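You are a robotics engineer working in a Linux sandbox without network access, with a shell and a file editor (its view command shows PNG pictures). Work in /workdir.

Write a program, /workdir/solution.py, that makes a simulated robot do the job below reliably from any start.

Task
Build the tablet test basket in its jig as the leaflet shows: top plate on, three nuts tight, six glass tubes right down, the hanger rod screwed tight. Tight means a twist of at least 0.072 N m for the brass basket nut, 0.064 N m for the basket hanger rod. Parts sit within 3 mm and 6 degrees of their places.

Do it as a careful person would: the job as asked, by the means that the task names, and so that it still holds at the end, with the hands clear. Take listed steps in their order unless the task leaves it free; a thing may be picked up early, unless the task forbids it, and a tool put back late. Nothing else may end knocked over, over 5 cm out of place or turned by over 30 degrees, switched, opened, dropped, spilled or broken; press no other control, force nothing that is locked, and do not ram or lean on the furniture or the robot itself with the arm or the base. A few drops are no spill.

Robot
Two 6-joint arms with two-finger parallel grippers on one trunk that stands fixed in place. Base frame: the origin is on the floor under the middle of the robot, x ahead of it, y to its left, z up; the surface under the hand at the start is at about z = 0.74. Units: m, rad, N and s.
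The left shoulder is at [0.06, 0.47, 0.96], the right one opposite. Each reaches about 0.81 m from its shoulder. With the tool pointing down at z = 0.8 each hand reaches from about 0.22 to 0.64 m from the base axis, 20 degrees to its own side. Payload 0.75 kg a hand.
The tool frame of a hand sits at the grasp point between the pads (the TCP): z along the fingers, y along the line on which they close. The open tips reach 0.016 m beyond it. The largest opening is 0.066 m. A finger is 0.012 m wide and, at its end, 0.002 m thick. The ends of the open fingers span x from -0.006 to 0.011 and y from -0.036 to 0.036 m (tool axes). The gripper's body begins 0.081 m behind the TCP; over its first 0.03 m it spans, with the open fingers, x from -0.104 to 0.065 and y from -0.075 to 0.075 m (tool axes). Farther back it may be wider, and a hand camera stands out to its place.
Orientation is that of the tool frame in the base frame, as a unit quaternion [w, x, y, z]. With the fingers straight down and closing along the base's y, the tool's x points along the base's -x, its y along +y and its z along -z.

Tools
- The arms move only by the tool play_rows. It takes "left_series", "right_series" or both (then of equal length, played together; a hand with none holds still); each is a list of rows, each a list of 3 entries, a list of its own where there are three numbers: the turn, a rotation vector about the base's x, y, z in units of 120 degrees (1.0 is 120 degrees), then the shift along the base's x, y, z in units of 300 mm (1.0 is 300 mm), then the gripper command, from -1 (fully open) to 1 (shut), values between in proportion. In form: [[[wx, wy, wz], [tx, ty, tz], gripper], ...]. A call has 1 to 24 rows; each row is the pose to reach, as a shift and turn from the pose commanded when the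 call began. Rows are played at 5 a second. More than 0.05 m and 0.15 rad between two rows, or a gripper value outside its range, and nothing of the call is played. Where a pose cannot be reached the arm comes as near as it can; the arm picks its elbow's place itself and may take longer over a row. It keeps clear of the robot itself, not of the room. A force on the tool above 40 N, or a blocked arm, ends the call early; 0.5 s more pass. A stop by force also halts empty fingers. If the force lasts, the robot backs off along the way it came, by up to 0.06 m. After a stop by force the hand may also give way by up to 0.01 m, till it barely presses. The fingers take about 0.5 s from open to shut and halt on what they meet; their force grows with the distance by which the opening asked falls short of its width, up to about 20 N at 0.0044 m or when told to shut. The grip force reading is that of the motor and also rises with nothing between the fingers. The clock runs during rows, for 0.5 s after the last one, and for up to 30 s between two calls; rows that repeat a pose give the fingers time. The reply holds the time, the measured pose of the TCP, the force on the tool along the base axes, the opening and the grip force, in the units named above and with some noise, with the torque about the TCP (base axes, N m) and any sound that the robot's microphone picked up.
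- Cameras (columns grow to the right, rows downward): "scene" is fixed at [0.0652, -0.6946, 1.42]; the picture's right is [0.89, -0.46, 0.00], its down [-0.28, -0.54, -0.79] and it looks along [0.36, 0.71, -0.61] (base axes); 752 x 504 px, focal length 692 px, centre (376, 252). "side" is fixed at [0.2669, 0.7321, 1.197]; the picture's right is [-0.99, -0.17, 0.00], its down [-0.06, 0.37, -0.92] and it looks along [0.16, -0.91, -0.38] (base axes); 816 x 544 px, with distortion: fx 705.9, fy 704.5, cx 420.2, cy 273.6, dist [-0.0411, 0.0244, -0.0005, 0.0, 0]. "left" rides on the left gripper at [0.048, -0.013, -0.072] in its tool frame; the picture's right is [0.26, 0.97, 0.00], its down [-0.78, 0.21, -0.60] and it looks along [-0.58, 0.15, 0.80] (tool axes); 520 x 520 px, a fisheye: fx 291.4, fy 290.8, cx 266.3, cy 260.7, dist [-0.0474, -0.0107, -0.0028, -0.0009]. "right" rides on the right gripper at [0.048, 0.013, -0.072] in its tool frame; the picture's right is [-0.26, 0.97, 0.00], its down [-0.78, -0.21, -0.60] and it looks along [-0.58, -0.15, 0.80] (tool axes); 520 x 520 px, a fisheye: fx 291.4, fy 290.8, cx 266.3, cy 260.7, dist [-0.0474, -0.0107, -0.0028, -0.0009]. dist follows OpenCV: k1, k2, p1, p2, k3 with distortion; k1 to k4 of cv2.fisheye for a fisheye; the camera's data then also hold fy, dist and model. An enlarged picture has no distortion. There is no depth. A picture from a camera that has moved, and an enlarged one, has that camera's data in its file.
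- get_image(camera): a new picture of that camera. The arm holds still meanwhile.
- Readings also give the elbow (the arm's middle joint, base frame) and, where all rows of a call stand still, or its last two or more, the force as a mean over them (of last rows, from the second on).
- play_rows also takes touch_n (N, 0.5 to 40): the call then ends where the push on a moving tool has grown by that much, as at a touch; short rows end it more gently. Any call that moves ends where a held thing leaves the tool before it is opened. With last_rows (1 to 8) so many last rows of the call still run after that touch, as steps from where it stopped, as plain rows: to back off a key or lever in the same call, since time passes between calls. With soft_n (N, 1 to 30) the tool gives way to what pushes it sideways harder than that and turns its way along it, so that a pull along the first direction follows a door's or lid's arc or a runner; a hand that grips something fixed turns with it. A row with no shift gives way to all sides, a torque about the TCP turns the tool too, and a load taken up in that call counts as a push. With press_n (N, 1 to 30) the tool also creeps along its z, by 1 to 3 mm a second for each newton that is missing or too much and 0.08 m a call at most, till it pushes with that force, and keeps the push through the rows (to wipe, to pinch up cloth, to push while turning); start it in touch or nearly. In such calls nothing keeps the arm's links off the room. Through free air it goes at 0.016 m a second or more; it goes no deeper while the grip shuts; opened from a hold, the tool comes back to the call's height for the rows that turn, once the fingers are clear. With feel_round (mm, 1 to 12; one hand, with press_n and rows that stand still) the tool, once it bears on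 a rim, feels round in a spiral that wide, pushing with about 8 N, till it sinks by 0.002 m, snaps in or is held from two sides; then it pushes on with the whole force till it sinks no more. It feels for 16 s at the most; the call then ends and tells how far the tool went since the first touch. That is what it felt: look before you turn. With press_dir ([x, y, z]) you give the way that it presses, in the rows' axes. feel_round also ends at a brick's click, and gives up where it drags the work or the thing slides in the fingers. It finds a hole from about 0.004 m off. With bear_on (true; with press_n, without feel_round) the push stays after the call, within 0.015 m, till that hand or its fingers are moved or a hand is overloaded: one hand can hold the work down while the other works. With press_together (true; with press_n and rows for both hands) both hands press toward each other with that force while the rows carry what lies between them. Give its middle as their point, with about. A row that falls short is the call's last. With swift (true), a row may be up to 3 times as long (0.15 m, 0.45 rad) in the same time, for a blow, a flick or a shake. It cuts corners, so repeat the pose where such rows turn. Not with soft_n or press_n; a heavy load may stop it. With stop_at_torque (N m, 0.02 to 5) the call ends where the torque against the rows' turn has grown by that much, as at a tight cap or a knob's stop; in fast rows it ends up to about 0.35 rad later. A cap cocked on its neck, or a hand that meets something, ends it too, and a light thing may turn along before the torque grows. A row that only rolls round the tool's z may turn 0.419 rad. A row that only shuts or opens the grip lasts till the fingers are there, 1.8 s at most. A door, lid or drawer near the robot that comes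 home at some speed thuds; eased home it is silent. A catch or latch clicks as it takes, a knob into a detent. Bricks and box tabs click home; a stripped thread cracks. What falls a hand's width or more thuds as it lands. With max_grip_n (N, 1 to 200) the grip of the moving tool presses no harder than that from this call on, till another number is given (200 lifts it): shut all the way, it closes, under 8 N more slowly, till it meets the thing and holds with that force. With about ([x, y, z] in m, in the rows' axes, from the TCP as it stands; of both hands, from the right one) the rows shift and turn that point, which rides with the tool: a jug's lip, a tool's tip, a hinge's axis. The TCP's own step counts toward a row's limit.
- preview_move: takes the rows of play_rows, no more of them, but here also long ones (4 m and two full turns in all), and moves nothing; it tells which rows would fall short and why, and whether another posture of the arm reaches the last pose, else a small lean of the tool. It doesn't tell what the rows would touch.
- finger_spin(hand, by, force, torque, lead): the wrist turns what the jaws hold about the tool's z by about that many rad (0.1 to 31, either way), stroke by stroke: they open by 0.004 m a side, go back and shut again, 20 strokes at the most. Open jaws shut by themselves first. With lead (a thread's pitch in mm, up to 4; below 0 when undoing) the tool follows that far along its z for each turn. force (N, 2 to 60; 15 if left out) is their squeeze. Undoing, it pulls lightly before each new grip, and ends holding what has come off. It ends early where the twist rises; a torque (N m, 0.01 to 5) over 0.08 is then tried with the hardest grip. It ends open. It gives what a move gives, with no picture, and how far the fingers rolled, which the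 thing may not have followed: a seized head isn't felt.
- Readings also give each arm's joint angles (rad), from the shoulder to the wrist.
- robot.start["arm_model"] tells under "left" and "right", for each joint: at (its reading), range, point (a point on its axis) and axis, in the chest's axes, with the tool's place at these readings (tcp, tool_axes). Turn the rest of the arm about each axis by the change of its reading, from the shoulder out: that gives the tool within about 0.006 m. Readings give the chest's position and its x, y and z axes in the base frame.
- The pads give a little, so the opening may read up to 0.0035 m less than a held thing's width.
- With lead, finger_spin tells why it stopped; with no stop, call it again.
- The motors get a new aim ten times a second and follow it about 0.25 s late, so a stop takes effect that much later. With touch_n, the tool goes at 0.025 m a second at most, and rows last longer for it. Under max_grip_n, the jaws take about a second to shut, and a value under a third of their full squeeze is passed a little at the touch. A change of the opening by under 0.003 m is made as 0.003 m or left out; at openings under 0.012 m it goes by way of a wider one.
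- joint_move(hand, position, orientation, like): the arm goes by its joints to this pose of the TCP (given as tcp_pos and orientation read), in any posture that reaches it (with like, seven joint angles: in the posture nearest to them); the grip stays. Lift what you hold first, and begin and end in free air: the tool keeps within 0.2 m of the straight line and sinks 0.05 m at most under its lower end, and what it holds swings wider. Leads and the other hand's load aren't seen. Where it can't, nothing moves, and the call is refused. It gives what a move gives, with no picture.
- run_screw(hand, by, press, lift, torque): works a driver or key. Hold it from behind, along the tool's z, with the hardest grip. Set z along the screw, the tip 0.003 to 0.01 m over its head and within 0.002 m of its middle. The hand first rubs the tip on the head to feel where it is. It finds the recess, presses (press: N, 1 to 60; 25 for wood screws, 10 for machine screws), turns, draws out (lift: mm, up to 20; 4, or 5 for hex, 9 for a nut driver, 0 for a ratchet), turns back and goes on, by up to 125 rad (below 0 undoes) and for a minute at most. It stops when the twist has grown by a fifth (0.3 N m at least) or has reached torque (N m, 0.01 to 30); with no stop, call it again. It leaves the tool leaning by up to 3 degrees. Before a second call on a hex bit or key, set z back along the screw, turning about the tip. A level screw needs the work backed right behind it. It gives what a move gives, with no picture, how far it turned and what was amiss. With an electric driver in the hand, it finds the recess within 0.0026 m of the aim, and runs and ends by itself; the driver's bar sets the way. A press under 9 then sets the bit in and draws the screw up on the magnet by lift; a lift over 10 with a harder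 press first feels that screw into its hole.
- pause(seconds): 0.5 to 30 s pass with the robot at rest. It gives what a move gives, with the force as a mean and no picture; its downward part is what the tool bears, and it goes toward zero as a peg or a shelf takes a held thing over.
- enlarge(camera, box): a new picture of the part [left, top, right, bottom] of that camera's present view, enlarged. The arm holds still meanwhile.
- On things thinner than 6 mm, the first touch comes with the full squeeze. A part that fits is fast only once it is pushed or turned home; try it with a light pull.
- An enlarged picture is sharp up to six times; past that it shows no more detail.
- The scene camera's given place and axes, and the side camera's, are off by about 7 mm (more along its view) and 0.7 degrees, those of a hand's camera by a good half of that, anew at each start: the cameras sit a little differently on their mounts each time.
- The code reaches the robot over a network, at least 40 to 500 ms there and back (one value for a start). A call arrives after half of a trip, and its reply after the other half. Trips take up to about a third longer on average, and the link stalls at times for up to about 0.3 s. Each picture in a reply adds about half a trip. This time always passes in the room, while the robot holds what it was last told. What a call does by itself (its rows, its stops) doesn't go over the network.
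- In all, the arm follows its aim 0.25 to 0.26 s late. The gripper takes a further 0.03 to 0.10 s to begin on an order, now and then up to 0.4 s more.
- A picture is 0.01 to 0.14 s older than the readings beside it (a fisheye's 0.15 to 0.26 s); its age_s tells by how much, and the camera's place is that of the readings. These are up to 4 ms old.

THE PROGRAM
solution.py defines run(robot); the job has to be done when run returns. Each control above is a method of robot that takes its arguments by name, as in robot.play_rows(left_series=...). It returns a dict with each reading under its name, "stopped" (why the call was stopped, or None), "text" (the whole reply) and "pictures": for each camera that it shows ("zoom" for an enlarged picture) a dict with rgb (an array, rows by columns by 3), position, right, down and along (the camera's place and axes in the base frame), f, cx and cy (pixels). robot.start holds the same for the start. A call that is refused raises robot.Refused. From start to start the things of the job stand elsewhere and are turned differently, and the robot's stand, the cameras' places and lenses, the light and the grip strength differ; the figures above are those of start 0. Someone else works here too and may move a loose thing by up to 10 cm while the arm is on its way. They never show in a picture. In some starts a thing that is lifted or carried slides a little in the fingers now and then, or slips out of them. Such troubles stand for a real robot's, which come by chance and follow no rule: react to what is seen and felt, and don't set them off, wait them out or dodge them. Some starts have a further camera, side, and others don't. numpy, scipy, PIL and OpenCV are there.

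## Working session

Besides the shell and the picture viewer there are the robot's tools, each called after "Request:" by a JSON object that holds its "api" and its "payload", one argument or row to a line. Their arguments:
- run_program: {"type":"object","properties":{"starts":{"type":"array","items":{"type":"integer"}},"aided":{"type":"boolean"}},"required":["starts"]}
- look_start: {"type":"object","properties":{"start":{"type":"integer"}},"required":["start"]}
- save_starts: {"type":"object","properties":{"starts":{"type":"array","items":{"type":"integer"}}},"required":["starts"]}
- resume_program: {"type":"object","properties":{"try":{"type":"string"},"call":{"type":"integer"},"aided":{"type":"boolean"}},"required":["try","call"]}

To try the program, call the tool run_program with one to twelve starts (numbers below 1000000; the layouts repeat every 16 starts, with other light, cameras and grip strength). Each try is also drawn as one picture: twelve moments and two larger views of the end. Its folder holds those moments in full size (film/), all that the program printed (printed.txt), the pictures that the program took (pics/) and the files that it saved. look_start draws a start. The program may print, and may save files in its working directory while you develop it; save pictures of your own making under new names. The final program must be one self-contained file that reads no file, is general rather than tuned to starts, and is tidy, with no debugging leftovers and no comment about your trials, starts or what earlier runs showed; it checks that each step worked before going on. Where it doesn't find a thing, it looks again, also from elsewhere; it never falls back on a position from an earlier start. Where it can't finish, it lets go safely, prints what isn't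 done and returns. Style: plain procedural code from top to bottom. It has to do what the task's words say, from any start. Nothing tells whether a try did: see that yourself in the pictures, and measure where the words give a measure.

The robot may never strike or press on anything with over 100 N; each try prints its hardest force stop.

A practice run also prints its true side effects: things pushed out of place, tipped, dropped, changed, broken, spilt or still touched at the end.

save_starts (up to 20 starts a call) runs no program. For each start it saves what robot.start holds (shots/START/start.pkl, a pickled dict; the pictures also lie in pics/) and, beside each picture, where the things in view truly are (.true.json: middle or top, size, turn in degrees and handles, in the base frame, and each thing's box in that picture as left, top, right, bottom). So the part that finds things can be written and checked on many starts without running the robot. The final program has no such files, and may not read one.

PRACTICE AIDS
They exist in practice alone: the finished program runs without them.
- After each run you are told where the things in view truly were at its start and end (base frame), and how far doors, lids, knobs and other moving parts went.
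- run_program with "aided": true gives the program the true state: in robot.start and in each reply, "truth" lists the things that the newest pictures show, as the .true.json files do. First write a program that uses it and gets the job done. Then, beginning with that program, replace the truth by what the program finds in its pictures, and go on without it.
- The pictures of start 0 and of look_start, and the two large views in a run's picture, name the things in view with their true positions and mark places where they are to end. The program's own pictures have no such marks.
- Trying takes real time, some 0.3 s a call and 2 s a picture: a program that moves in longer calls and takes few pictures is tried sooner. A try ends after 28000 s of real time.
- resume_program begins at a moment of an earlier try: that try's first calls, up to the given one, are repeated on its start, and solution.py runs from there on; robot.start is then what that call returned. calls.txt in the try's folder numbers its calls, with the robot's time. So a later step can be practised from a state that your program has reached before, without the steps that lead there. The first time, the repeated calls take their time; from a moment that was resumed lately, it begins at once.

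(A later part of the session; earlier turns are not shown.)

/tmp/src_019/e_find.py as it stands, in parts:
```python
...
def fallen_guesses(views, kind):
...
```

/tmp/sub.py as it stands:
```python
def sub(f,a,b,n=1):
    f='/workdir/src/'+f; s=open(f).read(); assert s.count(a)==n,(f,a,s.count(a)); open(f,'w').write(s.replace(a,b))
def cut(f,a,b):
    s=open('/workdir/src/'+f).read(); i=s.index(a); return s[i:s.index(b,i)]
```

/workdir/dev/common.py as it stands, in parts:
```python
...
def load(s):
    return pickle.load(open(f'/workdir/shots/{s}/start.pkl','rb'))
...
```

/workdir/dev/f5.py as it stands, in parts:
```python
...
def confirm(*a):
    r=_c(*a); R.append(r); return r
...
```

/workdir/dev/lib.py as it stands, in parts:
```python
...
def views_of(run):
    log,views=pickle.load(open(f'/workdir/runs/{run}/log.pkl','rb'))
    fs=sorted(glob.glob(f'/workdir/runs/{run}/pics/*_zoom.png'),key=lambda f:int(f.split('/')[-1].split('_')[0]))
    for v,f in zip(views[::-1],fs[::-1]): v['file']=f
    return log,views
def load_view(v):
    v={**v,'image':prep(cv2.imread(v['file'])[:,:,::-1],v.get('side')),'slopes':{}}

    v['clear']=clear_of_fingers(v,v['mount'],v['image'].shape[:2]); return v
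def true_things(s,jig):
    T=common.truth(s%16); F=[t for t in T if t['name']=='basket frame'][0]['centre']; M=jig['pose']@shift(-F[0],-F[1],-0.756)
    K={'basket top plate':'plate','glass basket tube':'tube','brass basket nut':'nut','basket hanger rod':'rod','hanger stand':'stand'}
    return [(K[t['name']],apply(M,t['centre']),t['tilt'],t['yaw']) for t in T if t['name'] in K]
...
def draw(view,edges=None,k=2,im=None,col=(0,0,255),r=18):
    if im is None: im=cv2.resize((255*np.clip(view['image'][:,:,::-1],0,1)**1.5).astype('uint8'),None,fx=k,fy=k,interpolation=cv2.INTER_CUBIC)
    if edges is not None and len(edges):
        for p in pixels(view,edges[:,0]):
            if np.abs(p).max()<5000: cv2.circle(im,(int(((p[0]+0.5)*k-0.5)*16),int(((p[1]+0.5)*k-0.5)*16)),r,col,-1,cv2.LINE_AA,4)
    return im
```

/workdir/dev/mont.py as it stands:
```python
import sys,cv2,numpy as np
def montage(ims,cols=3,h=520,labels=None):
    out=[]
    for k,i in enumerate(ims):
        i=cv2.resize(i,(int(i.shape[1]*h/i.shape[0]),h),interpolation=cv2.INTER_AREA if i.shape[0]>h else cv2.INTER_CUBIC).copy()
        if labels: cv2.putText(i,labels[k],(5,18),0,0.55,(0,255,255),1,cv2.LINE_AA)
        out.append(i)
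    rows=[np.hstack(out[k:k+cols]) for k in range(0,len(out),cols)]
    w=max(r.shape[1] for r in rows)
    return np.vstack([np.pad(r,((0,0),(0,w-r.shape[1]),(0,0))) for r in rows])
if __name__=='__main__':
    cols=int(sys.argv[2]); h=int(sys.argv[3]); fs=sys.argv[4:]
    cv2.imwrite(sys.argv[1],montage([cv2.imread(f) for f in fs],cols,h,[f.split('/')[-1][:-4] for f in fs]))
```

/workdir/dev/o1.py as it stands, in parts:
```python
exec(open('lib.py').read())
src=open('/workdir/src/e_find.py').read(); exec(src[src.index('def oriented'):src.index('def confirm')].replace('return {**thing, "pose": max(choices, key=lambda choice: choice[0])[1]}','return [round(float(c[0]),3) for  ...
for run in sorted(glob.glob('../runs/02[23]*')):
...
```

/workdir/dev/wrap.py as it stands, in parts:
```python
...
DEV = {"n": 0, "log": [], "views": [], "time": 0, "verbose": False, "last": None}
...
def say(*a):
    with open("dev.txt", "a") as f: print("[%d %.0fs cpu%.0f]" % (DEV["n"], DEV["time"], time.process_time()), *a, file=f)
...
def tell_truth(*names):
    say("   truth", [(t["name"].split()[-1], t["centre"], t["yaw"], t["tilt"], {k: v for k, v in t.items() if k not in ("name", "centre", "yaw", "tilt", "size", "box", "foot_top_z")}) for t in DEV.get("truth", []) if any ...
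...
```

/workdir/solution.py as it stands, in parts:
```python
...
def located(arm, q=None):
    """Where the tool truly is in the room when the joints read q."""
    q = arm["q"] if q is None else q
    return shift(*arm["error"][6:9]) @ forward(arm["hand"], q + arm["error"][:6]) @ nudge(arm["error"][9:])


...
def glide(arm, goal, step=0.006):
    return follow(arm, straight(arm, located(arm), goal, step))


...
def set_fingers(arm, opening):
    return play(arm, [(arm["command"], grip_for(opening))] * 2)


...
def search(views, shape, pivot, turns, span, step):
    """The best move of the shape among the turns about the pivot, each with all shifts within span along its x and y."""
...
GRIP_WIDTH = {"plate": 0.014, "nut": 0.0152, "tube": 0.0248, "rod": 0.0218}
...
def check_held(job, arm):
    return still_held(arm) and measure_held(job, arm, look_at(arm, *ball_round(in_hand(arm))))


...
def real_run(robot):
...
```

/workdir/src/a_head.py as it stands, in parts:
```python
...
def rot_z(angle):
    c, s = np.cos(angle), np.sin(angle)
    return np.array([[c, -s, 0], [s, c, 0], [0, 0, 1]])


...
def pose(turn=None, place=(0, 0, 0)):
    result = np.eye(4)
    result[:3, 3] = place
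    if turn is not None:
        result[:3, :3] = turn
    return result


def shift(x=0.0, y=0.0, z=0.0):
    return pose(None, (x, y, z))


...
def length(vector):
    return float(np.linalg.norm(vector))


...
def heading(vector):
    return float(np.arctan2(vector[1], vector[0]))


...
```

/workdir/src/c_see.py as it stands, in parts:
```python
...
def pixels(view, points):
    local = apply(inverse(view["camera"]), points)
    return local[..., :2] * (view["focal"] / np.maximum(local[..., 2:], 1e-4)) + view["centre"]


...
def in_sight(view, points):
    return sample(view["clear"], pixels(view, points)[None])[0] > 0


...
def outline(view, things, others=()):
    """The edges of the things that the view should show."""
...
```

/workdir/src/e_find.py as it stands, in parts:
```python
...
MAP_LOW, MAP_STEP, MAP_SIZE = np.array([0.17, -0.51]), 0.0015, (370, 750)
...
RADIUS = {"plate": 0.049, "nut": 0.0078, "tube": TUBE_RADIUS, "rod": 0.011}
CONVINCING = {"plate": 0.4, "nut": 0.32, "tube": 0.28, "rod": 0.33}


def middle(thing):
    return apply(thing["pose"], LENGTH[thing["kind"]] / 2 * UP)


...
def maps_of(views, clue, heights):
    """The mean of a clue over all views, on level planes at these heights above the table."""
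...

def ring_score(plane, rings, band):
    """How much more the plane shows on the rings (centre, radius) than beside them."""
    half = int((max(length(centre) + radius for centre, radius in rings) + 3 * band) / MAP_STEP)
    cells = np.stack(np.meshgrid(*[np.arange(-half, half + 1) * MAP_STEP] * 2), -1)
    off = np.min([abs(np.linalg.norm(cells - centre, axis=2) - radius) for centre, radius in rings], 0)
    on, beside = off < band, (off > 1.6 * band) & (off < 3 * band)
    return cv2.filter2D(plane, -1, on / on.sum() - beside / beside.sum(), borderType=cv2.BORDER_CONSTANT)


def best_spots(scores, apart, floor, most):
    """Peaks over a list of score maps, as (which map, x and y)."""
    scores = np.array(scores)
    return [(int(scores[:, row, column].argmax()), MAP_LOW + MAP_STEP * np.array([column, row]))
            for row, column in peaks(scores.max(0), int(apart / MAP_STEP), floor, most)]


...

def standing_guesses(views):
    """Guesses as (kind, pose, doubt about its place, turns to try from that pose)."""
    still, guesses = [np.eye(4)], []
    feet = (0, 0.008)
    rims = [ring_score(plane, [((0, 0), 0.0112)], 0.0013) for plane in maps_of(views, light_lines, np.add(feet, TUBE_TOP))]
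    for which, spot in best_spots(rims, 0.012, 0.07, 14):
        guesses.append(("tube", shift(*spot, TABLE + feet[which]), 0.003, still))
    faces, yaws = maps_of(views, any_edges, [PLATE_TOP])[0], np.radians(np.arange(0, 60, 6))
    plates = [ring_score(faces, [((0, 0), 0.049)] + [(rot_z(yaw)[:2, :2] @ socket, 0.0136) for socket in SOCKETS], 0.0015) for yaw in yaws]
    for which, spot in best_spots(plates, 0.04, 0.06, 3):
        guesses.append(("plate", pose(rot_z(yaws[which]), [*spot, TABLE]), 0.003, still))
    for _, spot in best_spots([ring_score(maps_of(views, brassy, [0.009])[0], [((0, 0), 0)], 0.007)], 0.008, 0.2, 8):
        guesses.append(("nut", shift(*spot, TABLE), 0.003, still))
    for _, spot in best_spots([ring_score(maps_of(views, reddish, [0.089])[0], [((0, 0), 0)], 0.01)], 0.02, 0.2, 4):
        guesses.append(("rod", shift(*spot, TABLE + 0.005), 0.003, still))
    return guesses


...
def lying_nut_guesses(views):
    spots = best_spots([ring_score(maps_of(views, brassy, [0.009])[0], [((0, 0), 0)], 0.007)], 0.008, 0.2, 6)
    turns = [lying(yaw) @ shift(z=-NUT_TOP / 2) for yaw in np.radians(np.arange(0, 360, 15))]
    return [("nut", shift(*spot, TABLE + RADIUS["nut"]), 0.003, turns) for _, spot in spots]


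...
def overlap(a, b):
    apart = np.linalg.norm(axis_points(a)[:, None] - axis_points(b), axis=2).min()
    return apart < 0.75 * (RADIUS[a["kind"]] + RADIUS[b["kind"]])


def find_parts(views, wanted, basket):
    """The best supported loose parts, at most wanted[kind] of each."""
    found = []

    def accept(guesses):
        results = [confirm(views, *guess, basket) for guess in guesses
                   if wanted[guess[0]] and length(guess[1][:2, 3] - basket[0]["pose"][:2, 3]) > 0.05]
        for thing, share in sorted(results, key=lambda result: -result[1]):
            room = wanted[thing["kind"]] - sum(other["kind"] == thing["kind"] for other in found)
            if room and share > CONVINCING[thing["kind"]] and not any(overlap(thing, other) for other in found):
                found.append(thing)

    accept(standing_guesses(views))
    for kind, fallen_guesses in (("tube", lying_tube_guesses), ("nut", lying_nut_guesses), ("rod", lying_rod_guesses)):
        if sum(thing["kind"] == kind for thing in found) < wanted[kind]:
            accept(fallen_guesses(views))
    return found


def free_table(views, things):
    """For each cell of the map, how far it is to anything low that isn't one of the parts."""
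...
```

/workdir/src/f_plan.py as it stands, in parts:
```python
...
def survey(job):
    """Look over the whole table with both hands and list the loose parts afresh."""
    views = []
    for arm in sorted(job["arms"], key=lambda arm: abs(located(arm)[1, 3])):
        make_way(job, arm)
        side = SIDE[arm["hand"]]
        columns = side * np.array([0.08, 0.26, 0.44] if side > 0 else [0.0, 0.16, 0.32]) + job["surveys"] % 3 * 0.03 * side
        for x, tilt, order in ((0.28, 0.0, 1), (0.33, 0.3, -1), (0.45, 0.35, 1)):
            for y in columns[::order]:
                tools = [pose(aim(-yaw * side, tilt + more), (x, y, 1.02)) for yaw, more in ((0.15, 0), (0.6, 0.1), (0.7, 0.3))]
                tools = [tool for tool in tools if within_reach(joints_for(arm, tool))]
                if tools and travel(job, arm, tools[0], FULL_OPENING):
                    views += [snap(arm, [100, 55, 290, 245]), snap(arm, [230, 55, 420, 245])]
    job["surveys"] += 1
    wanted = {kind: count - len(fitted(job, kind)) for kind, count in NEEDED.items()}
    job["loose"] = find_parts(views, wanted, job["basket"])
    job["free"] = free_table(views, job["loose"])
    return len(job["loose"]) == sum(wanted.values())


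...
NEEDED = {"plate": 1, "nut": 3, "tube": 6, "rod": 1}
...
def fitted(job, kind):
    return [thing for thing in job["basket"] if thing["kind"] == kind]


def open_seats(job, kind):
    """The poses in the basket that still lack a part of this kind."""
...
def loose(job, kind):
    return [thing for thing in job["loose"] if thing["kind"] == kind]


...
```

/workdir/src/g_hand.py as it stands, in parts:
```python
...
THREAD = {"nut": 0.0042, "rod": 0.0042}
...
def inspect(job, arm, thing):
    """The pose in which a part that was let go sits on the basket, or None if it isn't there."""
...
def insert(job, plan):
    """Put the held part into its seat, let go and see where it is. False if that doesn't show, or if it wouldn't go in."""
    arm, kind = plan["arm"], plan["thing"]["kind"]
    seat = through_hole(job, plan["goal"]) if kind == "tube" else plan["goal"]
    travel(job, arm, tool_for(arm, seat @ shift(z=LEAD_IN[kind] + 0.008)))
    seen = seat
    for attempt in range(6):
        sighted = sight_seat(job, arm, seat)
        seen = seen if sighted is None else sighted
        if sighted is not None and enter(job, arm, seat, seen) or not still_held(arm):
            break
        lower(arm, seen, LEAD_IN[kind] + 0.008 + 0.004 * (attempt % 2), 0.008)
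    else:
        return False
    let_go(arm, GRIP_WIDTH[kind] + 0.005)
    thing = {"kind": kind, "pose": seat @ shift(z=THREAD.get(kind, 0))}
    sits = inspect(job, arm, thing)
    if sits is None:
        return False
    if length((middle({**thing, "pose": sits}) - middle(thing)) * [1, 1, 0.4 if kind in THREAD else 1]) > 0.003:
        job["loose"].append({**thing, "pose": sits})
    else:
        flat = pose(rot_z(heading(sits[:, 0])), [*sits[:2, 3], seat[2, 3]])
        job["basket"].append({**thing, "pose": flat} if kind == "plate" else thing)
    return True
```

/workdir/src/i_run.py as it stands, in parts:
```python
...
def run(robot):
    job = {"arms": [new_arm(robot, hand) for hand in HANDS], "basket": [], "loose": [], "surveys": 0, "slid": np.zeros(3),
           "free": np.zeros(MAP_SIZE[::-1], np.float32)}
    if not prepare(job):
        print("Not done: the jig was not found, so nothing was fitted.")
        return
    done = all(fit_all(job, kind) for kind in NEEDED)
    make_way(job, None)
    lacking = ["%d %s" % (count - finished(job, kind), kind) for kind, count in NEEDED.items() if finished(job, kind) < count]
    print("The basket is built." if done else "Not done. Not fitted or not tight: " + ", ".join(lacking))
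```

```bash
cd /workdir/dev; cat f5.py; cat f4.py; cat tr.py; cat lib.py; cat common.py; cat wrap.py; cat full.py; ls ../runs | tail -30
```

```text
exec(open('lib.py').read())
_c=confirm; R=[]
def confirm(*a):
    r=_c(*a); R.append(r); return r
for run in sys.argv[1:]:
    log,views=views_of(run); s=int(run.split('start')[1])
    n=int([l for l in open(f'../runs/{run}/dev.txt') if 'survey' in l][0][1:].split()[0])
    V=[load_view(v) for v in views if v['n']<=n][-36:]; basket=V[-1]['things'][:1]; R.clear()
    T=[t for t in true_things(s,basket[0]) if t[0]!='stand']
    for k in NEEDED: NEEDED[k]=9
    find_parts(V,NEEDED,basket)
    out={}
    for i,(k,c,tilt,yaw) in enumerate(T):
        b=max([sh for th,sh in R if th['kind']==k and length(middle(th)-c)<0.008 and upright(th)==(tilt<10)],default=0)
        out.setdefault(k+('' if tilt<10 else 'L'),[[],[]])[0].append(b)
    for th,sh in R:
        near=[t for t in T if t[0]==th['kind'] and length(middle(th)-t[1])<0.02]
        if not near: out.setdefault(th['kind']+('' if upright(th) else 'L'),[[],[]])[1].append(sh)
        elif th['kind']=='nut' and not upright(th): out.setdefault('nutAsL',[[],[]])[1].append(sh)
    print(run[2:],' '.join('%s %s/%.2f'%(k,'%.2f'%min(a) if a else '-',max(b,default=0)) for k,(a,b) in sorted(out.items())),flush=True)
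exec(open('lib.py').read())
for a in sys.argv[1:]:
    run,lo,hi=a.split(':'); log,views=views_of(run)
    V=[load_view(v) for v in views if int(lo)<v['n']<=int(hi)][-36:]; basket=[t for t in V[0]['things'] if length(t['pose'][:2,3]-V[0]['things'][0]['pose'][:2,3])<0.05]
    for kind in NEEDED:
        out=[]
        for seat in open_seats({'basket':basket[:1]},kind):
            there=[t for t in basket if t['kind']==kind and length(t['pose'][:2,3]-seat[:2,3])<0.005]
            th,sh=confirm(V,kind,seat@shift(z=THREAD.get(kind,0)),0.001,[np.eye(4)],[t for t in basket if not any(t is x for x in there)])
            out.append('%s%.2f(%.0f)'%('+' if there else '-',sh,1e3*length(th['pose'][:3,3]-seat[:3,3])))
        print(a,kind,*out)
# tracing of the main functions
def _trace(name, after=None, before=None):
    f = globals()[name]
    def g(*a, **k):
        if before: before(*a, **k)
        r = f(*a, **k)
        if after: after(r, *a, **k)
        return r
    globals()[name] = g
def tell_plan(p, job, kind, things=True):
    if not things: return
    if p is None: say("PLAN", kind, "NONE"); return
    say("PLAN", kind, p["arm"]["hand"], "slide" if p.get("slide") else "final" if p["final"] else "relay" if p["goal"][2, 2] > 0.9 else "lay", "tilt %.0f cost %.1f" % (np.degrees(p["tilt"]), p["cost"]), "from", np.round(middle(p["thing"]) * 1e3), "to", np.round(p["goal"][:3, 3] * 1e3), "grip %.0f" % (grip_height(p["version"]) * 1e3))
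def near_truth(kind, at=None):
    name = {"nut": "nut", "rod": "hanger rod", "tube": "glass", "plate": "top plate"}[kind]
    T = [t for t in DEV["last"].get("truth", DEV.get("truth", [])) if name in t["name"]]
    if at is not None: T = sorted(T, key=lambda t: length(np.array(t["centre"]) - at))[:1]
    return [(t["centre"], t["yaw"], t["tilt"]) for t in T]
def shares(k):
    return ["%.2f" % l[3][2] for l in DEV["log"][-8:] if l[1] == "match"][-k:]
def checkpoint(job, *a):
    DEV["job"] = job
    if DEV["log"] and [l for l in DEV["log"] if l[1] in ("play_rows", "enlarge", "joint_move")]: save(job)
_trace("plan_move", tell_plan); _trace("plan_clearing", tell_plan)
_trace("prepare", before=lambda job: DEV.update(job=job))
_trace("carry_out", lambda r, job, plan: say("move_one", r), checkpoint)
_trace("screw_down", lambda r, job, thing: say("screw_down", r, near_truth(thing["kind"], middle(thing))), checkpoint)
_trace("find_again", lambda r, job, arm, thing: say("  find_again", None if r is None else six(r @ inverse(thing["pose"]), middle(thing)), shares(1)))
_trace("take_hold", lambda r, job, plan: say("  fetch", r, "w %.1f" % (plan["arm"]["width"] * 1e3), "g", DEV["last"][plan["arm"]["hand"] + "_grasp_force"], "F", plan["arm"]["force"]))
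_trace("measure_held", lambda r, job, arm, view: say("    held", r, six(inverse(DEV["old"]) @ arm["held"]["pose"]), shares(2)), lambda job, arm, view: DEV.update(old=arm["held"]["pose"]))
_trace("sight_seat", lambda r, job, arm, seat: say("    seat", None if r is None else (six(inverse(seat) @ r), "part", six(inverse(r) @ in_hand(arm)["pose"])), shares(1)))
_trace("lower", lambda r, arm, seat, height, *a: status(arm, "    lower %.1f" % (height * 1e3), seat))
_trace("settle", lambda r, arm, tool, point, *a: say("    settle", r, (apply(located(arm), point) - apply(tool, point)) * 1e3))
_trace("pass_snag", lambda r, arm, seat, height: say("    snag %.0f" % (height * 1e3), r))
_trace("enter", lambda r, job, arm, *a: say("  enter", r, near_truth(arm["held"]["kind"], middle(in_hand(arm)))))
_trace("leave_on_table", lambda r, job, arm, place: say("  left", middle(job["loose"][-1]) * 1e3, near_truth(job["loose"][-1]["kind"], middle(job["loose"][-1]))))
_trace("inspect", lambda r, job, arm, thing: say("  inspect", None if r is None else six(inverse(thing["pose"]) @ r), shares(3), near_truth(thing["kind"], middle(thing))))
_trace("plan_strokes", lambda r, *a: say("STROKES", r and (r[0]["hand"], np.degrees(r[1:]))))
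_trace("free_hand", before=lambda job, arm: say("  free_hand", arm["held"] and arm["held"]["kind"], "w %.1f" % (arm["width"] * 1e3)))
def _tell_stroke(r, arm, thing, tilt, start, end, *a):
    off = (apply(located(arm), PAD) - apply(hold_on(moved([thing], shift(z=end[1]))[0], r[0] if a else end[0], tilt), PAD)) * 1e3
    say("    turn" if a else "    regrip", (round(start[0] - r[0], 2), r[1]) if a else r, "h %.1f" % (end[1] * 1e3), off, "w %.1f" % (arm["width"] * 1e3), "F", arm["force"], "Mz %.2f roll %.2f" % (arm["torque"][2], arm["torque"] @ located(arm)[:3, 2]), near_truth(thing["kind"], middle(thing)) if a else "")
_trace("regrip", _tell_stroke); _trace("turn", _tell_stroke)
_trace("calibrate_arm", lambda r, job, arm: say("calibrated", arm["hand"], r, len(arm["fixes"])))
import glob,pickle,time,sys,json
exec(''.join(open(f).read() for f in sorted(glob.glob('/workdir/src/*.py'))))
from mont import montage
import common
np.set_printoptions(precision=2,suppress=True,linewidth=200)
def six(T,at=None):
    p=T[:3,3] if at is None else apply(T,at)-at
    return np.r_[p*1e3,np.degrees(rotvec(T))]
def prep(rgb,side=None): return cv2.GaussianBlur(cv2.resize(np.sqrt(rgb.astype(np.float32)/255),(side or len(rgb),)*2,interpolation=cv2.INTER_AREA),(0,0),0.7)
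def views_of(run):
    log,views=pickle.load(open(f'/workdir/runs/{run}/log.pkl','rb'))
    fs=sorted(glob.glob(f'/workdir/runs/{run}/pics/*_zoom.png'),key=lambda f:int(f.split('/')[-1].split('_')[0]))
    for v,f in zip(views[::-1],fs[::-1]): v['file']=f
    return log,views
def load_view(v):
    v={**v,'image':prep(cv2.imread(v['file'])[:,:,::-1],v.get('side')),'slopes':{}}

    v['clear']=clear_of_fingers(v,v['mount'],v['image'].shape[:2]); return v
def true_things(s,jig):
    T=common.truth(s%16); F=[t for t in T if t['name']=='basket frame'][0]['centre']; M=jig['pose']@shift(-F[0],-F[1],-0.756)
    K={'basket top plate':'plate','glass basket tube':'tube','brass basket nut':'nut','basket hanger rod':'rod','hanger stand':'stand'}
    return [(K[t['name']],apply(M,t['centre']),t['tilt'],t['yaw']) for t in T if t['name'] in K]
def job_of(run,name): return pickle.load(open(f'/workdir/runs/{run}/job_{name}.pkl','rb'))[1]
def draw(view,edges=None,k=2,im=None,col=(0,0,255),r=18):
    if im is None: im=cv2.resize((255*np.clip(view['image'][:,:,::-1],0,1)**1.5).astype('uint8'),None,fx=k,fy=k,interpolation=cv2.INTER_CUBIC)
    if edges is not None and len(edges):
        for p in pixels(view,edges[:,0]):
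            if np.abs(p).max()<5000: cv2.circle(im,(int(((p[0]+0.5)*k-0.5)*16),int(((p[1]+0.5)*k-0.5)*16)),r,col,-1,cv2.LINE_AA,4)
    return im
import pickle, json, glob, os, numpy as np, cv2
def load(s):
    return pickle.load(open(f'/workdir/shots/{s}/start.pkl','rb'))
def truth(s):
    out=[]
    for f in sorted(glob.glob(f'/workdir/shots/{s}/pics/*.true.json')):
        for t in json.load(open(f))['things']:
            if not any(o['name']==t['name'] and o['centre']==t['centre'] for o in out): out.append(t)
    return out


# ================= development wrapper =================
import pickle, time, os, traceback
np.set_printoptions(precision=2, suppress=True, linewidth=200)
DEV = {"n": 0, "log": [], "views": [], "time": 0, "verbose": False, "last": None}
def brief(r):
    return " / ".join(l for l in r["text"].split("\n") if l.strip() and not l.startswith(("left_", "right_", "chest", "time")))[:500]
class Proxy:
    def __init__(self, robot):
        self._r = robot; self.start = robot.start; self.Refused = robot.Refused; DEV["last"] = robot.start
    def __getattr__(self, name):
        f = getattr(self._r, name)
        def call(**kw):
            try:
                r = f(**kw)
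            except self.Refused as e:
                say("  ! REFUSED", name, e); raise
            DEV["n"] += 1; DEV["time"] = r.get("time", DEV["time"])
            if "left_tcp_pos" in r: DEV["last"] = r
            if r.get("truth"): DEV["truth"] = r["truth"]
            small = {k: v for k, v in r.items() if k != "pictures"}
            DEV["log"].append((DEV["n"], name, {k: v for k, v in kw.items() if not k.endswith("series")}, small))
            t = r.get("text", "").lower()
            if r.get("stopped") or "out of reach" in t or name == "finger_spin" or "feel_round" in kw or "sound" in t or "heard" in t:
                say("  !", name, r.get("stopped") or brief(r))
            return r
        return call
def say(*a):
    with open("dev.txt", "a") as f: print("[%d %.0fs cpu%.0f]" % (DEV["n"], DEV["time"], time.process_time()), *a, file=f)
_snap = snap
def snap(arm, box, *a):
    v = _snap(arm, box, *a); v["n"] = DEV["n"]; v["side"] = len(v["image"])
    DEV["views"].append({**{k: x for k, x in v.items() if k not in ("image", "slopes", "clear")}, "mount": arm["mount"], "hand": arm["hand"], "tag": DEV.get("tag"),
                         "held": arm["held"] and dict(arm["held"]), "tool": located(arm), "things": [dict(t) for t in DEV["job"]["basket"] + DEV["job"]["loose"]] if "job" in DEV else []})
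    return v
def six(T, at=None):
    p = T[:3, 3] if at is None else apply(T, at) - at
    return np.r_[p * 1e3, np.degrees(rotvec(T))]
_add_fix = add_fix
def add_fix(job, arm, view, seen):
    if DEV["verbose"]: say(arm["hand"], "fix", len(arm["fixes"]), six(inverse(job["basket"][0]["pose"]) @ seen))
    _add_fix(job, arm, view, seen)
_follow = follow
def follow(arm, path, *a, **k):
    ok = _follow(arm, path, *a, **k)
    DEV["log"].append((DEV["n"], "follow", arm["hand"], (path[-1], arm["q"].copy(), arm["command"].copy(), None, len(path), arm["held"] is not None)))
    return ok
_match = match
def match(views, things, others, spread, reach, pivot=None):
    move, share = _match(views, things, others, spread, reach, pivot)
    if DEV["verbose"]:
        p = things[0]["pose"] if pivot is None else pivot
        say("    match", things[0]["kind"], len(things), "share %.2f" % share, six(move, p[:3, 3]))
    if len(views) <= 2: DEV["log"].append((DEV["n"], "match", [v.get("n") for v in views], (moved(things, move), [dict(o) for o in others], share)))
    return move, share
_survey = survey
def survey(job):
    v, DEV["verbose"] = DEV["verbose"], False
    ok = _survey(job); DEV["verbose"] = v
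    say("survey", ok, " ".join("%s(%.0f,%.0f%s)" % (t["kind"], *(middle(t)[:2] * 1e3), "" if upright(t) else ",lying") for t in job["loose"]))
    return ok
def strip(job):
    return {**job, "arms": [{**a, "robot": None} for a in job["arms"]]}
def save(job, name="", extra=None):
    pickle.dump((DEV["n"], strip(job), extra), open("job_%d.pkl" % DEV["n"], "wb")); say("SAVED", name)
def restore(robot, run, n):
    DEV["n"], job, extra = pickle.load(open("/workdir/runs/%s/job_%d.pkl" % (run, n), "rb"))
    for a in job["arms"]:
        a["robot"] = robot
        if a["hand"] + "_tcp_pos" in robot.start:
            old = a["q"]; take_reading(a, robot.start); say("restored", a["hand"], (a["q"] - old) * 1e3)
    DEV["job"] = job
    return job, extra
def status(arm, tag="", frame=None):
    T = located(arm) if not arm["held"] else in_hand(arm)["pose"]
    say(tag, arm["hand"], six(T if frame is None else inverse(frame) @ T), "w %.1f" % (arm["width"] * 1e3), "g", DEV["last"][arm["hand"] + "_grasp_force"], "F", arm["force"], "M", arm["torque"])
def tell_truth(*names):
    say("   truth", [(t["name"].split()[-1], t["centre"], t["yaw"], t["tilt"], {k: v for k, v in t.items() if k not in ("name", "centre", "yaw", "tilt", "size", "box", "foot_top_z")}) for t in DEV.get("truth", []) if any(n in t["name"] for n in names)])
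def run(robot):
    try:
        main(Proxy(robot))
    except Exception:
        say(traceback.format_exc()); print(traceback.format_exc())
    import resource; say("END rss %d MB" % (resource.getrusage(resource.RUSAGE_SELF).ru_maxrss // 1024))
    pickle.dump((DEV["log"], DEV["views"]), open("log.pkl", "wb"))
def main(robot):
    real_run(robot)
019_start6
019_start7
020_start3
020_start7
021_start3
022_start0
022_start1
022_start10
022_start14
022_start2
022_start4
022_start9
023_start16
023_start17
023_start18
023_start24
023_start25
023_start26
023_start27
023_start31
024_start13
024_start16
024_start18
024_start19
024_start21
024_start22
024_start24
024_start25
024_start30
024_start31
```

```bash
cd /workdir/dev; cat > f6.py <<'E'
exec(open('lib.py').read())
ims=[]
for run in sys.argv[1:]:
    log,views=views_of(run); s=int(run.split('start')[1])
    n=int([l for l in open(f'../runs/{run}/dev.txt') if 'survey' in l][0][1:].split()[0])
    V=[load_view(v) for v in views if v['n']<=n][-36:]; basket=V[-1]['things'][:1]
    T=[t for t in true_things(s,basket[0]) if t[0]!='stand']
    for g in lying_nut_guesses(V):
        th,sh=confirm(V,*g,basket)
        near=min(length(middle(th)-t[1]) for t in T if t[0]=='nut')
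        if near>0.02 and sh>0.3:
            print(run,'%.2f'%sh,middle(th)*1e3,'jig',basket[0]['pose'][:2,3]*1e3,flush=True)
            c=middle(th); vs=sorted([v for v in V if in_sight(v,c[None])[0]],key=lambda v:length(v['camera'][:3,3]-c))
            if vs:
                v=vs[0]; im=draw(v,outline(v,[th],basket),r=8); p=(pixels(v,c)*2).astype(int); im=cv2.copyMakeBorder(im,120,120,120,120,cv2.BORDER_CONSTANT); ims.append(im[p[1]:p[1]+240,p[0]:p[0]+240])
while len(ims)%6: ims.append(ims[0]*0)
cv2.imwrite('/tmp/a.png',np.vstack([np.hstack(ims[i:i+6]) for i in range(0,len(ims),6)]))
E
time python3 f6.py 024_start13 024_start16 024_start18 024_start19 024_start21 024_start22 024_start24 024_start25 024_start30 024_start31
```

```text
024_start13 0.43 [294.42 440.44 746.47] jig [477.28 -26.15]
024_start16 0.35 [301.15 446.97 746.4 ] jig [491.81 -16.06]
024_start18 0.45 [255.05 600.13 747.66] jig [445.51 131.29]
024_start19 0.38 [305.61 590.72 746.48] jig [487.47 121.33]
024_start19 0.30 [691.95   4.66 747.47] jig [487.47 121.33]
024_start21 0.59 [221.53 545.25 747.65] jig [408.45  77.73]
024_start21 0.44 [221.54 555.73 747.58] jig [408.45  77.73]
024_start24 0.51 [202.5  550.83 747.49] jig [393.6   83.89]
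024_start30 0.32 [310.34 539.14 748.36] jig [492.69  73.06]
024_start31 0.46 [255.96 550.21 747.35] jig [451.4   86.31]
024_start31 0.38 [255.86 560.37 747.14] jig [451.4   86.31]
real	0m24.524s
user	0m23.666s
sys	0m0.531s
```

View /tmp/a.png

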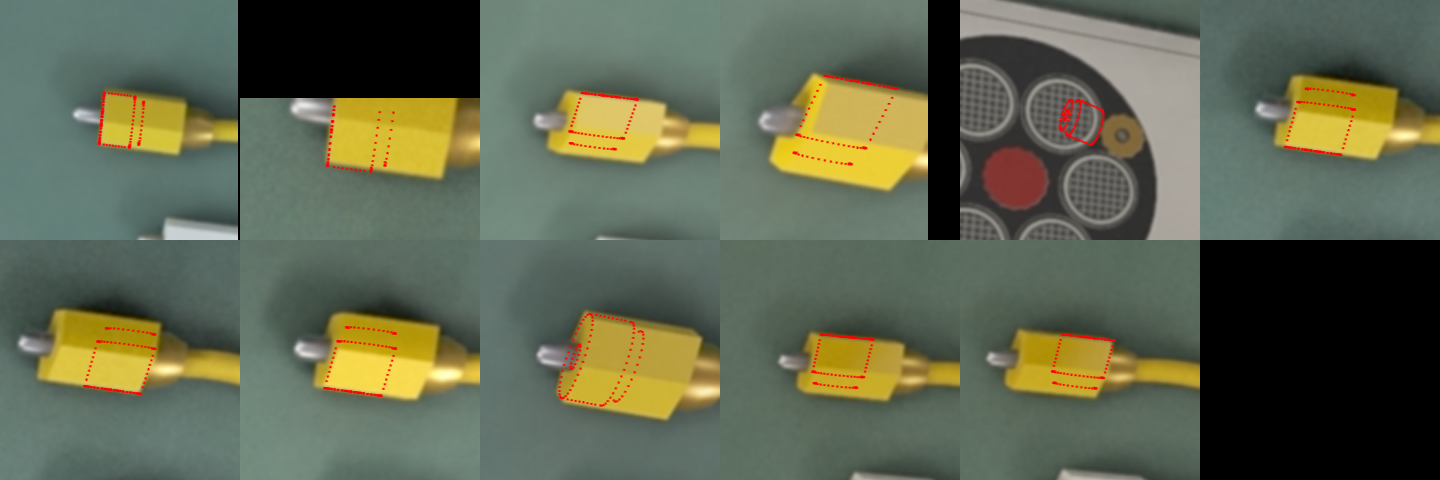

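```bash
cd /workdir/dev; cat > f7.py <<'E'
exec(open('lib.py').read())
for run in sys.argv[1:]:
    log,views=views_of(run); s=int(run.split('start')[1])
    n=int([l for l in open(f'../runs/{run}/dev.txt') if 'survey' in l][0][1:].split()[0])
    V=[load_view(v) for v in views if v['n']<=n][-36:]; basket=V[-1]['things'][:1]
    T=[t for t in true_things(s,basket[0]) if t[0]!='stand']
    M=maps_of(V,brassy,[0.009])[0]
    sat=maps_of(V,lambda im:(np.minimum(im[...,0],im[...,1])-im[...,2])/(im[...,0]+0.05),[0.009])[0]
    out=[]
    x,y=np.meshgrid(*[np.arange(-14,15)*MAP_STEP]*2); r=np.hypot(x,y)
    for _,spot in best_spots([ring_score(M,[((0,0),0)],0.007)],0.008,0.2,8):
        near=min(length(spot-t[1][:2]) for t in T if t[0]=='nut')
        c=np.round((spot-MAP_LOW)/MAP_STEP).astype(int)
        P=lambda A: np.pad(A,14)[c[1]:c[1]+29,c[0]:c[0]+29]
        out.append('%s in%.2f ring%.2f sat%.2f'%('+' if near<0.01 else '-(%.0f,%.0f)'%tuple(spot*1e3),P(M)[r<0.006].mean(),P(M)[(r>0.012)&(r<0.018)].mean(),P(sat)[r<0.005].mean()))
    print(run,' | '.join(out),flush=True)
E
time python3 f7.py 024_start13 024_start16 024_start18 024_start19 024_start21 024_start22 024_start24 024_start25 024_start30 024_start31 023_start17 023_start26 023_start27
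```

```text
024_start13 + in0.96 ring0.00 sat0.31 | + in0.95 ring0.00 sat0.30 | + in0.94 ring0.02 sat0.30 | -(294,442) in0.92 ring0.19 sat0.46 | -(623,607) in0.77 ring0.17 sat0.23 | -(600,607) in0.77 ring0.22 sat0.24 | -(407,468) in0.72 ring0.00 sat0.22 | -(332,490) in0.61 ring0.00 sat0.19
024_start16 + in0.97 ring0.01 sat0.31 | + in0.93 ring0.01 sat0.31 | + in0.83 ring0.02 sat0.28 | -(300,448) in0.93 ring0.20 sat0.49 | -(608,607) in0.75 ring0.11 sat0.28 | -(413,477) in0.78 ring0.00 sat0.24 | -(305,604) in0.62 ring0.06 sat0.31 | -(336,498) in0.63 ring0.00 sat0.22
024_start18 + in0.97 ring0.01 sat0.30 | + in0.95 ring0.00 sat0.30 | + in0.95 ring0.01 sat0.30 | -(257,603) in0.77 ring0.14 sat0.29 | -(644,46) in0.40 ring0.10 sat0.14 | -(690,216) in0.33 ring0.00 sat0.11 | -(718,258) in0.30 ring0.00 sat0.11
024_start19 + in0.96 ring0.02 sat0.30 | + in0.91 ring0.01 sat0.29 | + in0.90 ring0.04 sat0.29 | -(306,588) in0.87 ring0.19 sat0.36 | -(308,603) in0.87 ring0.19 sat0.37 | -(695,9) in0.32 ring0.07 sat0.10
024_start21 + in0.95 ring0.00 sat0.30 | + in0.94 ring0.00 sat0.30 | + in0.93 ring0.00 sat0.30 | -(220,543) in0.77 ring0.15 sat0.46 | -(220,560) in0.77 ring0.21 sat0.44 | -(334,572) in0.65 ring0.00 sat0.21 | -(222,607) in0.56 ring0.06 sat0.26 | -(296,589) in0.54 ring0.00 sat0.15
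024_start22 + in0.95 ring0.04 sat0.30 | + in0.88 ring0.01 sat0.28 | + in0.87 ring0.01 sat0.29 | -(718,28) in0.42 ring0.03 sat0.14 | -(716,-49) in0.30 ring0.05 sat0.11
024_start24 + in0.96 ring0.00 sat0.31 | + in0.93 ring0.01 sat0.30 | + in0.92 ring0.01 sat0.30 | -(202,548) in0.77 ring0.15 sat0.41 | -(314,578) in0.67 ring0.00 sat0.21 | -(202,607) in0.55 ring0.06 sat0.27 | -(239,598) in0.47 ring0.00 sat0.16 | -(276,595) in0.50 ring0.00 sat0.14
024_start25 + in0.96 ring0.04 sat0.32 | + in0.95 ring0.05 sat0.32 | + in0.97 ring0.08 sat0.33 | -(310,490) in0.91 ring0.21 sat0.44 | -(310,508) in0.91 ring0.28 sat0.40 | -(424,520) in0.73 ring0.00 sat0.22 | -(312,604) in0.68 ring0.07 sat0.32 | -(308,538) in0.71 ring0.15 sat0.33
024_start30 + in0.96 ring0.01 sat0.29 | + in0.93 ring0.00 sat0.29 | + in0.87 ring0.02 sat0.28 | -(310,540) in0.91 ring0.20 sat0.40 | -(425,567) in0.64 ring0.00 sat0.20 | -(312,607) in0.63 ring0.06 sat0.29 | -(310,586) in0.62 ring0.13 sat0.29 | -(349,591) in0.55 ring0.00 sat0.19
024_start31 + in0.96 ring0.00 sat0.32 | + in0.97 ring0.01 sat0.32 | + in0.96 ring0.00 sat0.33 | -(257,548) in0.77 ring0.15 sat0.49 | -(257,564) in0.77 ring0.22 sat0.35 | -(370,578) in0.68 ring0.00 sat0.22 | -(294,598) in0.63 ring0.00 sat0.21 | -(257,607) in0.57 ring0.06 sat0.30
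023_start17 + in0.94 ring0.02 sat0.30 | + in0.92 ring0.01 sat0.31 | + in0.85 ring0.01 sat0.28 | -(254,603) in0.77 ring0.07 sat0.29 | -(649,-108) in0.37 ring0.08 sat0.13 | -(696,84) in0.31 ring0.01 sat0.12 | -(695,62) in0.26 ring0.00 sat0.10
023_start26 + in0.96 ring0.01 sat0.29 | + in0.96 ring0.02 sat0.28 | + in0.95 ring0.01 sat0.28 | -(256,603) in0.77 ring0.12 sat0.26 | -(674,280) in0.34 ring0.00 sat0.11 | -(714,277) in0.31 ring0.00 sat0.11 | -(641,105) in0.30 ring0.07 sat0.10
023_start27 + in0.92 ring0.01 sat0.30 | + in0.91 ring0.03 sat0.29 | + in0.88 ring0.03 sat0.28 | -(248,603) in0.77 ring0.12 sat0.30 | -(637,-36) in0.31 ring0.08 sat0.11
real	0m19.436s
user	0m18.961s
sys	0m0.519s
```

```bash
cd /workdir/dev; cat > /tmp/e1.py <<'E'
exec(open('/tmp/sub.py').read())
sub('e_find.py','''CONVINCING = {"plate": 0.4, "nut": 0.32, "tube": 0.28, "rod": 0.33}
''','''
# The share of a part's edges that has to match: in a close picture, and in a survey when it stands and when it lies.
CONVINCING = {"plate": 0.4, "nut": 0.32, "tube": 0.28, "rod": 0.33}
SEEN_STANDING = {"plate": 0.25, "nut": 0.31, "tube": 0.28, "rod": 0.26}
SEEN_LYING = {"nut": 0.31, "tube": 0.33, "rod": 0.34}
''')
sub('e_find.py','''def ring_score(plane, rings, band):''','''def ring_score(plane, rings, band, strictness=1):''')
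sub('e_find.py','''on / on.sum() - beside / beside.sum()''','''on / on.sum() - strictness * beside / beside.sum()''')
sub('e_find.py','''    for _, spot in best_spots([ring_score(maps_of(views, brassy, [0.009])[0], [((0, 0), 0)], 0.007)], 0.008, 0.2, 8):
''','''    for spot in brass_spots(views):
''')
sub('e_find.py','''    spots = best_spots([ring_score(maps_of(views, brassy, [0.009])[0], [((0, 0), 0)], 0.007)], 0.008, 0.2, 6)
''','')
sub('e_find.py','''0.003, turns) for _, spot in spots]''','''0.003, turns) for spot in brass_spots(views, 3, 0.55)]''')
sub('e_find.py','''def standing_guesses(views):''','''def brass_spots(views, strictness=1, floor=0.2):
    """Brass patches of a nut's size. The stricter, the less brass or yellow there may be round them."""
    score = ring_score(maps_of(views, brassy, [0.009])[0], [((0, 0), 0)], 0.007, strictness)
    return [spot for _, spot in best_spots([score], 0.008, floor, 8)]


def standing_guesses(views):''')
sub('e_find.py','''    def accept(guesses):''','''    def accept(guesses, needed):''')
sub('e_find.py','''share > CONVINCING[thing["kind"]] and not any(overlap''','''share > needed[thing["kind"]] and not any(overlap''')
sub('e_find.py','''    accept(standing_guesses(views))''','''    accept(standing_guesses(views), SEEN_STANDING)''')
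sub('e_find.py','''            accept(fallen_guesses(views))''','''            accept(fallen_guesses(views), SEEN_LYING)''')
sub('f_plan.py','''    job["surveys"] += 1
    wanted = {kind: count - len(fitted(job, kind)) for kind, count in NEEDED.items()}
    job["loose"] = find_parts(views, wanted, job["basket"])
    job["free"] = free_table(views, job["loose"])
    return len(job["loose"]) == sum(wanted.values())
''','''    job["loose"] = []
    find_in_basket(job, views)
    wanted = {kind: count - len(fitted(job, kind) + loose(job, kind)) for kind, count in NEEDED.items()}
    job["loose"] += find_parts(views, wanted, job["basket"])
    job["free"] = free_table(views, job["loose"])
    job["surveys"] += 1
''')
sub('f_plan.py','''def survey(job):''','''def off_seat(thing, sits):
    """How far a part that sits so is from the pose that it should have. Height on a thread counts less."""
    return length((middle({**thing, "pose": sits}) - middle(thing)) * [1, 1, 0.4 if thing["kind"] in THREAD else 1])


def find_in_basket(job, views):
    """List the parts that were let go over the basket and not seen to be in their seats."""
    for thing in job["unsure"]:
        kind = thing["kind"]
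        if any(length(seat[:2, 3] - thing["pose"][:2, 3]) < 0.005 for seat in open_seats(job, kind)):
            heights = (0, -THREAD[kind]) if kind in THREAD else (0, 0.0065, 0.0125)
            seen, share = confirm(views, kind, thing["pose"], 0.002, [shift(z=z) for z in heights], job["basket"])
            if share > 0.28 and off_seat(thing, seen["pose"]) < 0.0045:
                job["basket"].append(thing)
            elif share > 0.28 and not any(overlap(seen, other) for other in job["loose"]):
                job["loose"].append(seen)


def survey(job):''')
sub('g_hand.py','''    sits = inspect(job, arm, thing)
    if sits is None:
        return False
    if length((middle({**thing, "pose": sits}) - middle(thing)) * [1, 1, 0.4 if kind in THREAD else 1]) > 0.003:
        job["loose"].append({**thing, "pose": sits})
    else:
        flat = pose(rot_z(heading(sits[:, 0])), [*sits[:2, 3], seat[2, 3]])
        job["basket"].append({**thing, "pose": flat} if kind == "plate" else thing)
    return True
''','''    sits = inspect(job, arm, thing)
    if sits is not None and off_seat(thing, sits) < 0.003:
        flat = pose(rot_z(heading(sits[:, 0])), [*sits[:2, 3], seat[2, 3]])
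        job["basket"].append({**thing, "pose": flat} if kind == "plate" else thing)
        return True
    job["unsure"].append(thing)
    if sits is not None:
        job["loose"].append({**thing, "pose": sits})
    return sits is not None
''')
sub('h_screw.py','''    if sits is None:
        return False
    height =''','''    if sits is None:
        job["unsure"].append({"kind": kind, "pose": thing["pose"]})
        return False
    height =''')
sub('i_run.py','''"loose": [], "surveys": 0, "slid": np.zeros(3),
           "free"''','''"loose": [], "unsure": [],
           "surveys": 0, "slid": np.zeros(3), "free"''')
E
python3 /tmp/e1.py; cat build.py; cat > f8.py <<'E'
exec(open('lib.py').read())
for run in sys.argv[1:]:
    log,views=views_of(run); s=int(run.split('start')[1])
    n=int([l for l in open(f'../runs/{run}/dev.txt') if 'survey' in l][0][1:].split()[0])
    V=[load_view(v) for v in views if v['n']<=n][-36:]; basket=V[-1]['things'][:1]
    T=[t for t in true_things(s,basket[0]) if t[0]!='stand']
    score = ring_score(maps_of(V, brassy, [0.009])[0], [((0, 0), 0)], 0.007, 3)
    out=[]
    for spot in brass_spots(V,3,0.3):
        c=np.round((spot-MAP_LOW)/MAP_STEP).astype(int)
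        near=min(length(spot-t[1][:2]) for t in T if t[0]=='nut')
        out.append('%s%.2f'%('+' if near<0.01 else '-(%.0f,%.0f)'%tuple(spot*1e3),score[c[1],c[0]]))
    print(run,*out,flush=True)
E
python3 f8.py 024_start13 024_start16 024_start18 024_start19 024_start21 024_start22 024_start24 024_start25 024_start30 024_start31 023_start17 023_start26 023_start27
```

```text
import sys,glob
src=''.join(open(f).read() for f in sorted(glob.glob('/workdir/src/*.py')))
if len(sys.argv)>1:
    src=src.replace('\ndef run(robot):','\ndef real_run(robot):')+open('/workdir/dev/wrap.py').read()+'\n'+''.join(open('/workdir/dev/'+f).read() for f in sys.argv[1:])
open('/workdir/solution.py','w').write(src); compile(src,'solution','exec'); print(src.count('\n'),'lines')
024_start13 +0.93 +0.93 +0.88 -(407,468)0.56 -(332,490)0.46 -(370,488)0.45 -(293,442)0.44 -(302,603)0.33
024_start16 +0.92 +0.87 +0.75 -(413,477)0.61 -(608,606)0.47 -(336,498)0.47 -(376,495)0.46 -(300,447)0.39
024_start18 +0.94 +0.94 +0.91 -(257,603)0.46
024_start19 +0.89 +0.88 +0.82 -(306,586)0.36 -(306,604)0.36
024_start21 +0.92 +0.92 +0.92 -(334,572)0.48 -(296,589)0.38 -(220,543)0.36 -(258,592)0.35 -(222,607)0.31
024_start22 +0.85 +0.84 +0.84 -(718,28)0.35
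024_start24 +0.94 +0.90 +0.89 -(314,578)0.50 -(202,548)0.36 -(239,598)0.35 -(276,595)0.35 -(202,607)0.31
024_start25 +0.85 +0.83 +0.77 -(424,520)0.61 -(347,543)0.44 -(384,538)0.42 -(312,604)0.38 -(713,-149)0.34
024_start30 +0.92 +0.90 +0.79 -(425,567)0.49 -(349,591)0.40 -(310,540)0.38 -(312,607)0.35 -(386,586)0.33
024_start31 +0.95 +0.94 +0.94 -(370,578)0.52 -(294,598)0.45 -(332,595)0.41 -(257,546)0.35 -(257,607)0.32
023_start17 +0.89 +0.89 +0.83 -(254,603)0.60
023_start26 +0.94 +0.91 +0.90 -(256,603)0.53
023_start27 +0.90 +0.84 +0.81 -(248,603)0.51
```

```bash
cd /workdir/dev; python3 - <<'E'
exec(open('/tmp/sub.py').read())
sub('e_find.py','brass_spots(views, 3, 0.55)','brass_spots(views, 3, 0.62)')
E
sed -i 's/    ok = _survey(job); DEV\["verbose"\] = v/    ok = _survey(job); DEV["verbose"] = v; ok = [t["kind"][0] for t in job["basket"]]/' wrap.py
cat > sab.py <<'E'
# practice only: let parts go on purpose, to exercise the recovery
_lift = lift
def lift(job, arm):
    kind = arm["held"]["kind"]
    DEV.setdefault("lifts", {}); DEV["lifts"][kind] = DEV["lifts"].get(kind, 0) + 1
    if DEV.get("drops", {}).get(kind, (0,))[0] == DEV["lifts"][kind]:
        glide(arm, shift(z=DEV["drops"][kind][1]) @ located(arm)); glide(arm, shift(x=-DEV["drops"][kind][2]) @ located(arm))
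        set_fingers(arm, GRIP_WIDTH[kind] + 0.004); set_fingers(arm, 0)
        say("SABOTAGE dropped", kind); tell_truth(kind)
        return check_held(job, arm)
    return _lift(job, arm)
def main(robot):
    import re
    m = re.search(r"start(\d+)", os.getcwd()); say("cwd", os.getcwd())
    s = int(m.group(1)) if m else int(robot.start["left_tcp_pos"][0] * 1e4)
    DEV["drops"] = {39: {"nut": (1, 0.05, 0), "rod": (1, 0.035, 0)}, 43: {"nut": (2, 0.08, 0.01), "tube": (2, 0.03, 0)}, 44: {"nut": (3, 0.035, 0), "rod": (1, 0.05, 0.03)},
                    35: {"nut": (2, 0.06, 0), "tube": (5, 0.04, 0.01)}, 37: {"plate": (1, 0.05, 0), "rod": (1, 0.06, 0.04)}, 38: {"nut": (1, 0.07, 0), "rod": (1, 0.03, 0.01), "tube": (1, 0.02, 0)}}.get(s, {})
    say("drops", DEV["drops"])
    real_run(robot)
E
python3 build.py tr.py sab.py; python3 -m pyflakes ../solution.py 2>/dev/null | head; head -3 ../runs/024_start16/calls.txt; ls ../runs/024_start16 | head -20; df -h /workdir | tail -1
```

```text
1834 lines
1 1.9 s joint_move
2 3.8 s joint_move
3 7.7 s play_rows
calls.txt
dev.txt
film
film.png
job_100.pkl
job_180.pkl
job_199.pkl
job_218.pkl
job_277.pkl
job_341.pkl
job_363.pkl
log.pkl
pics
printed.txt
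solution.py
/dev/vda        252G  5.1G   77G   7% /
```

Request:
{"api": "save_starts", "payload": {
  "starts": [35,37,38,39,43,44]
}}

```text
shots/35: start.pkl, pics/000_scene.true.json, pics/000_right.true.json, pics/000_left.true.json, pics/000_side.true.json
shots/37: start.pkl, pics/000_scene.true.json, pics/000_right.true.json, pics/000_left.true.json, pics/000_side.true.json
shots/38: start.pkl, pics/000_scene.true.json, pics/000_right.true.json, pics/000_left.true.json, pics/000_side.true.json
shots/39: start.pkl, pics/000_scene.true.json, pics/000_right.true.json, pics/000_left.true.json, pics/000_side.true.json
shots/43: start.pkl, pics/000_scene.true.json, pics/000_right.true.json, pics/000_left.true.json, pics/000_side.true.json
shots/44: start.pkl, pics/000_scene.true.json, pics/000_right.true.json, pics/000_left.true.json, pics/000_side.true.json
```

```bash
cd /workdir/dev; python3 - <<'E'
import common
M={s:[round(x,4) for x in list(common.load(s)['left_tcp_pos'])+list(common.load(s)['right_tcp_pos'])] for s in (35,37,38,39,43,44)}
print(M)
s=open('sab.py').read()
a=s.index('    import re'); b=s.index('    DEV["drops"] =')
s=s[:a]+'    M = %r\n    s = [k for k, v in M.items() if length(np.r_[robot.start["left_tcp_pos"], robot.start["right_tcp_pos"]] - v) < 0.001]; s = s[0] if s else None\n'%M+s[b:]
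open('sab.py','w').write(s)
E
python3 build.py tr.py sab.py
```

```text
{35: [0.4276, 0.3327, 1.0663, 0.3504, -0.0485, 0.9686], 37: [0.461, 0.3298, 1.0198, 0.3482, -0.0612, 0.9681], 38: [0.4224, 0.3247, 0.9977, 0.3528, -0.0259, 0.9947], 39: [0.3461, 0.0753, 0.9688, 0.3714, -0.2526, 1.005], 43: [0.3874, 0.3418, 1.022, 0.3524, -0.0317, 0.9683], 44: [0.3786, 0.1772, 0.9961, 0.3987, -0.1256, 0.9693]}
1833 lines
```

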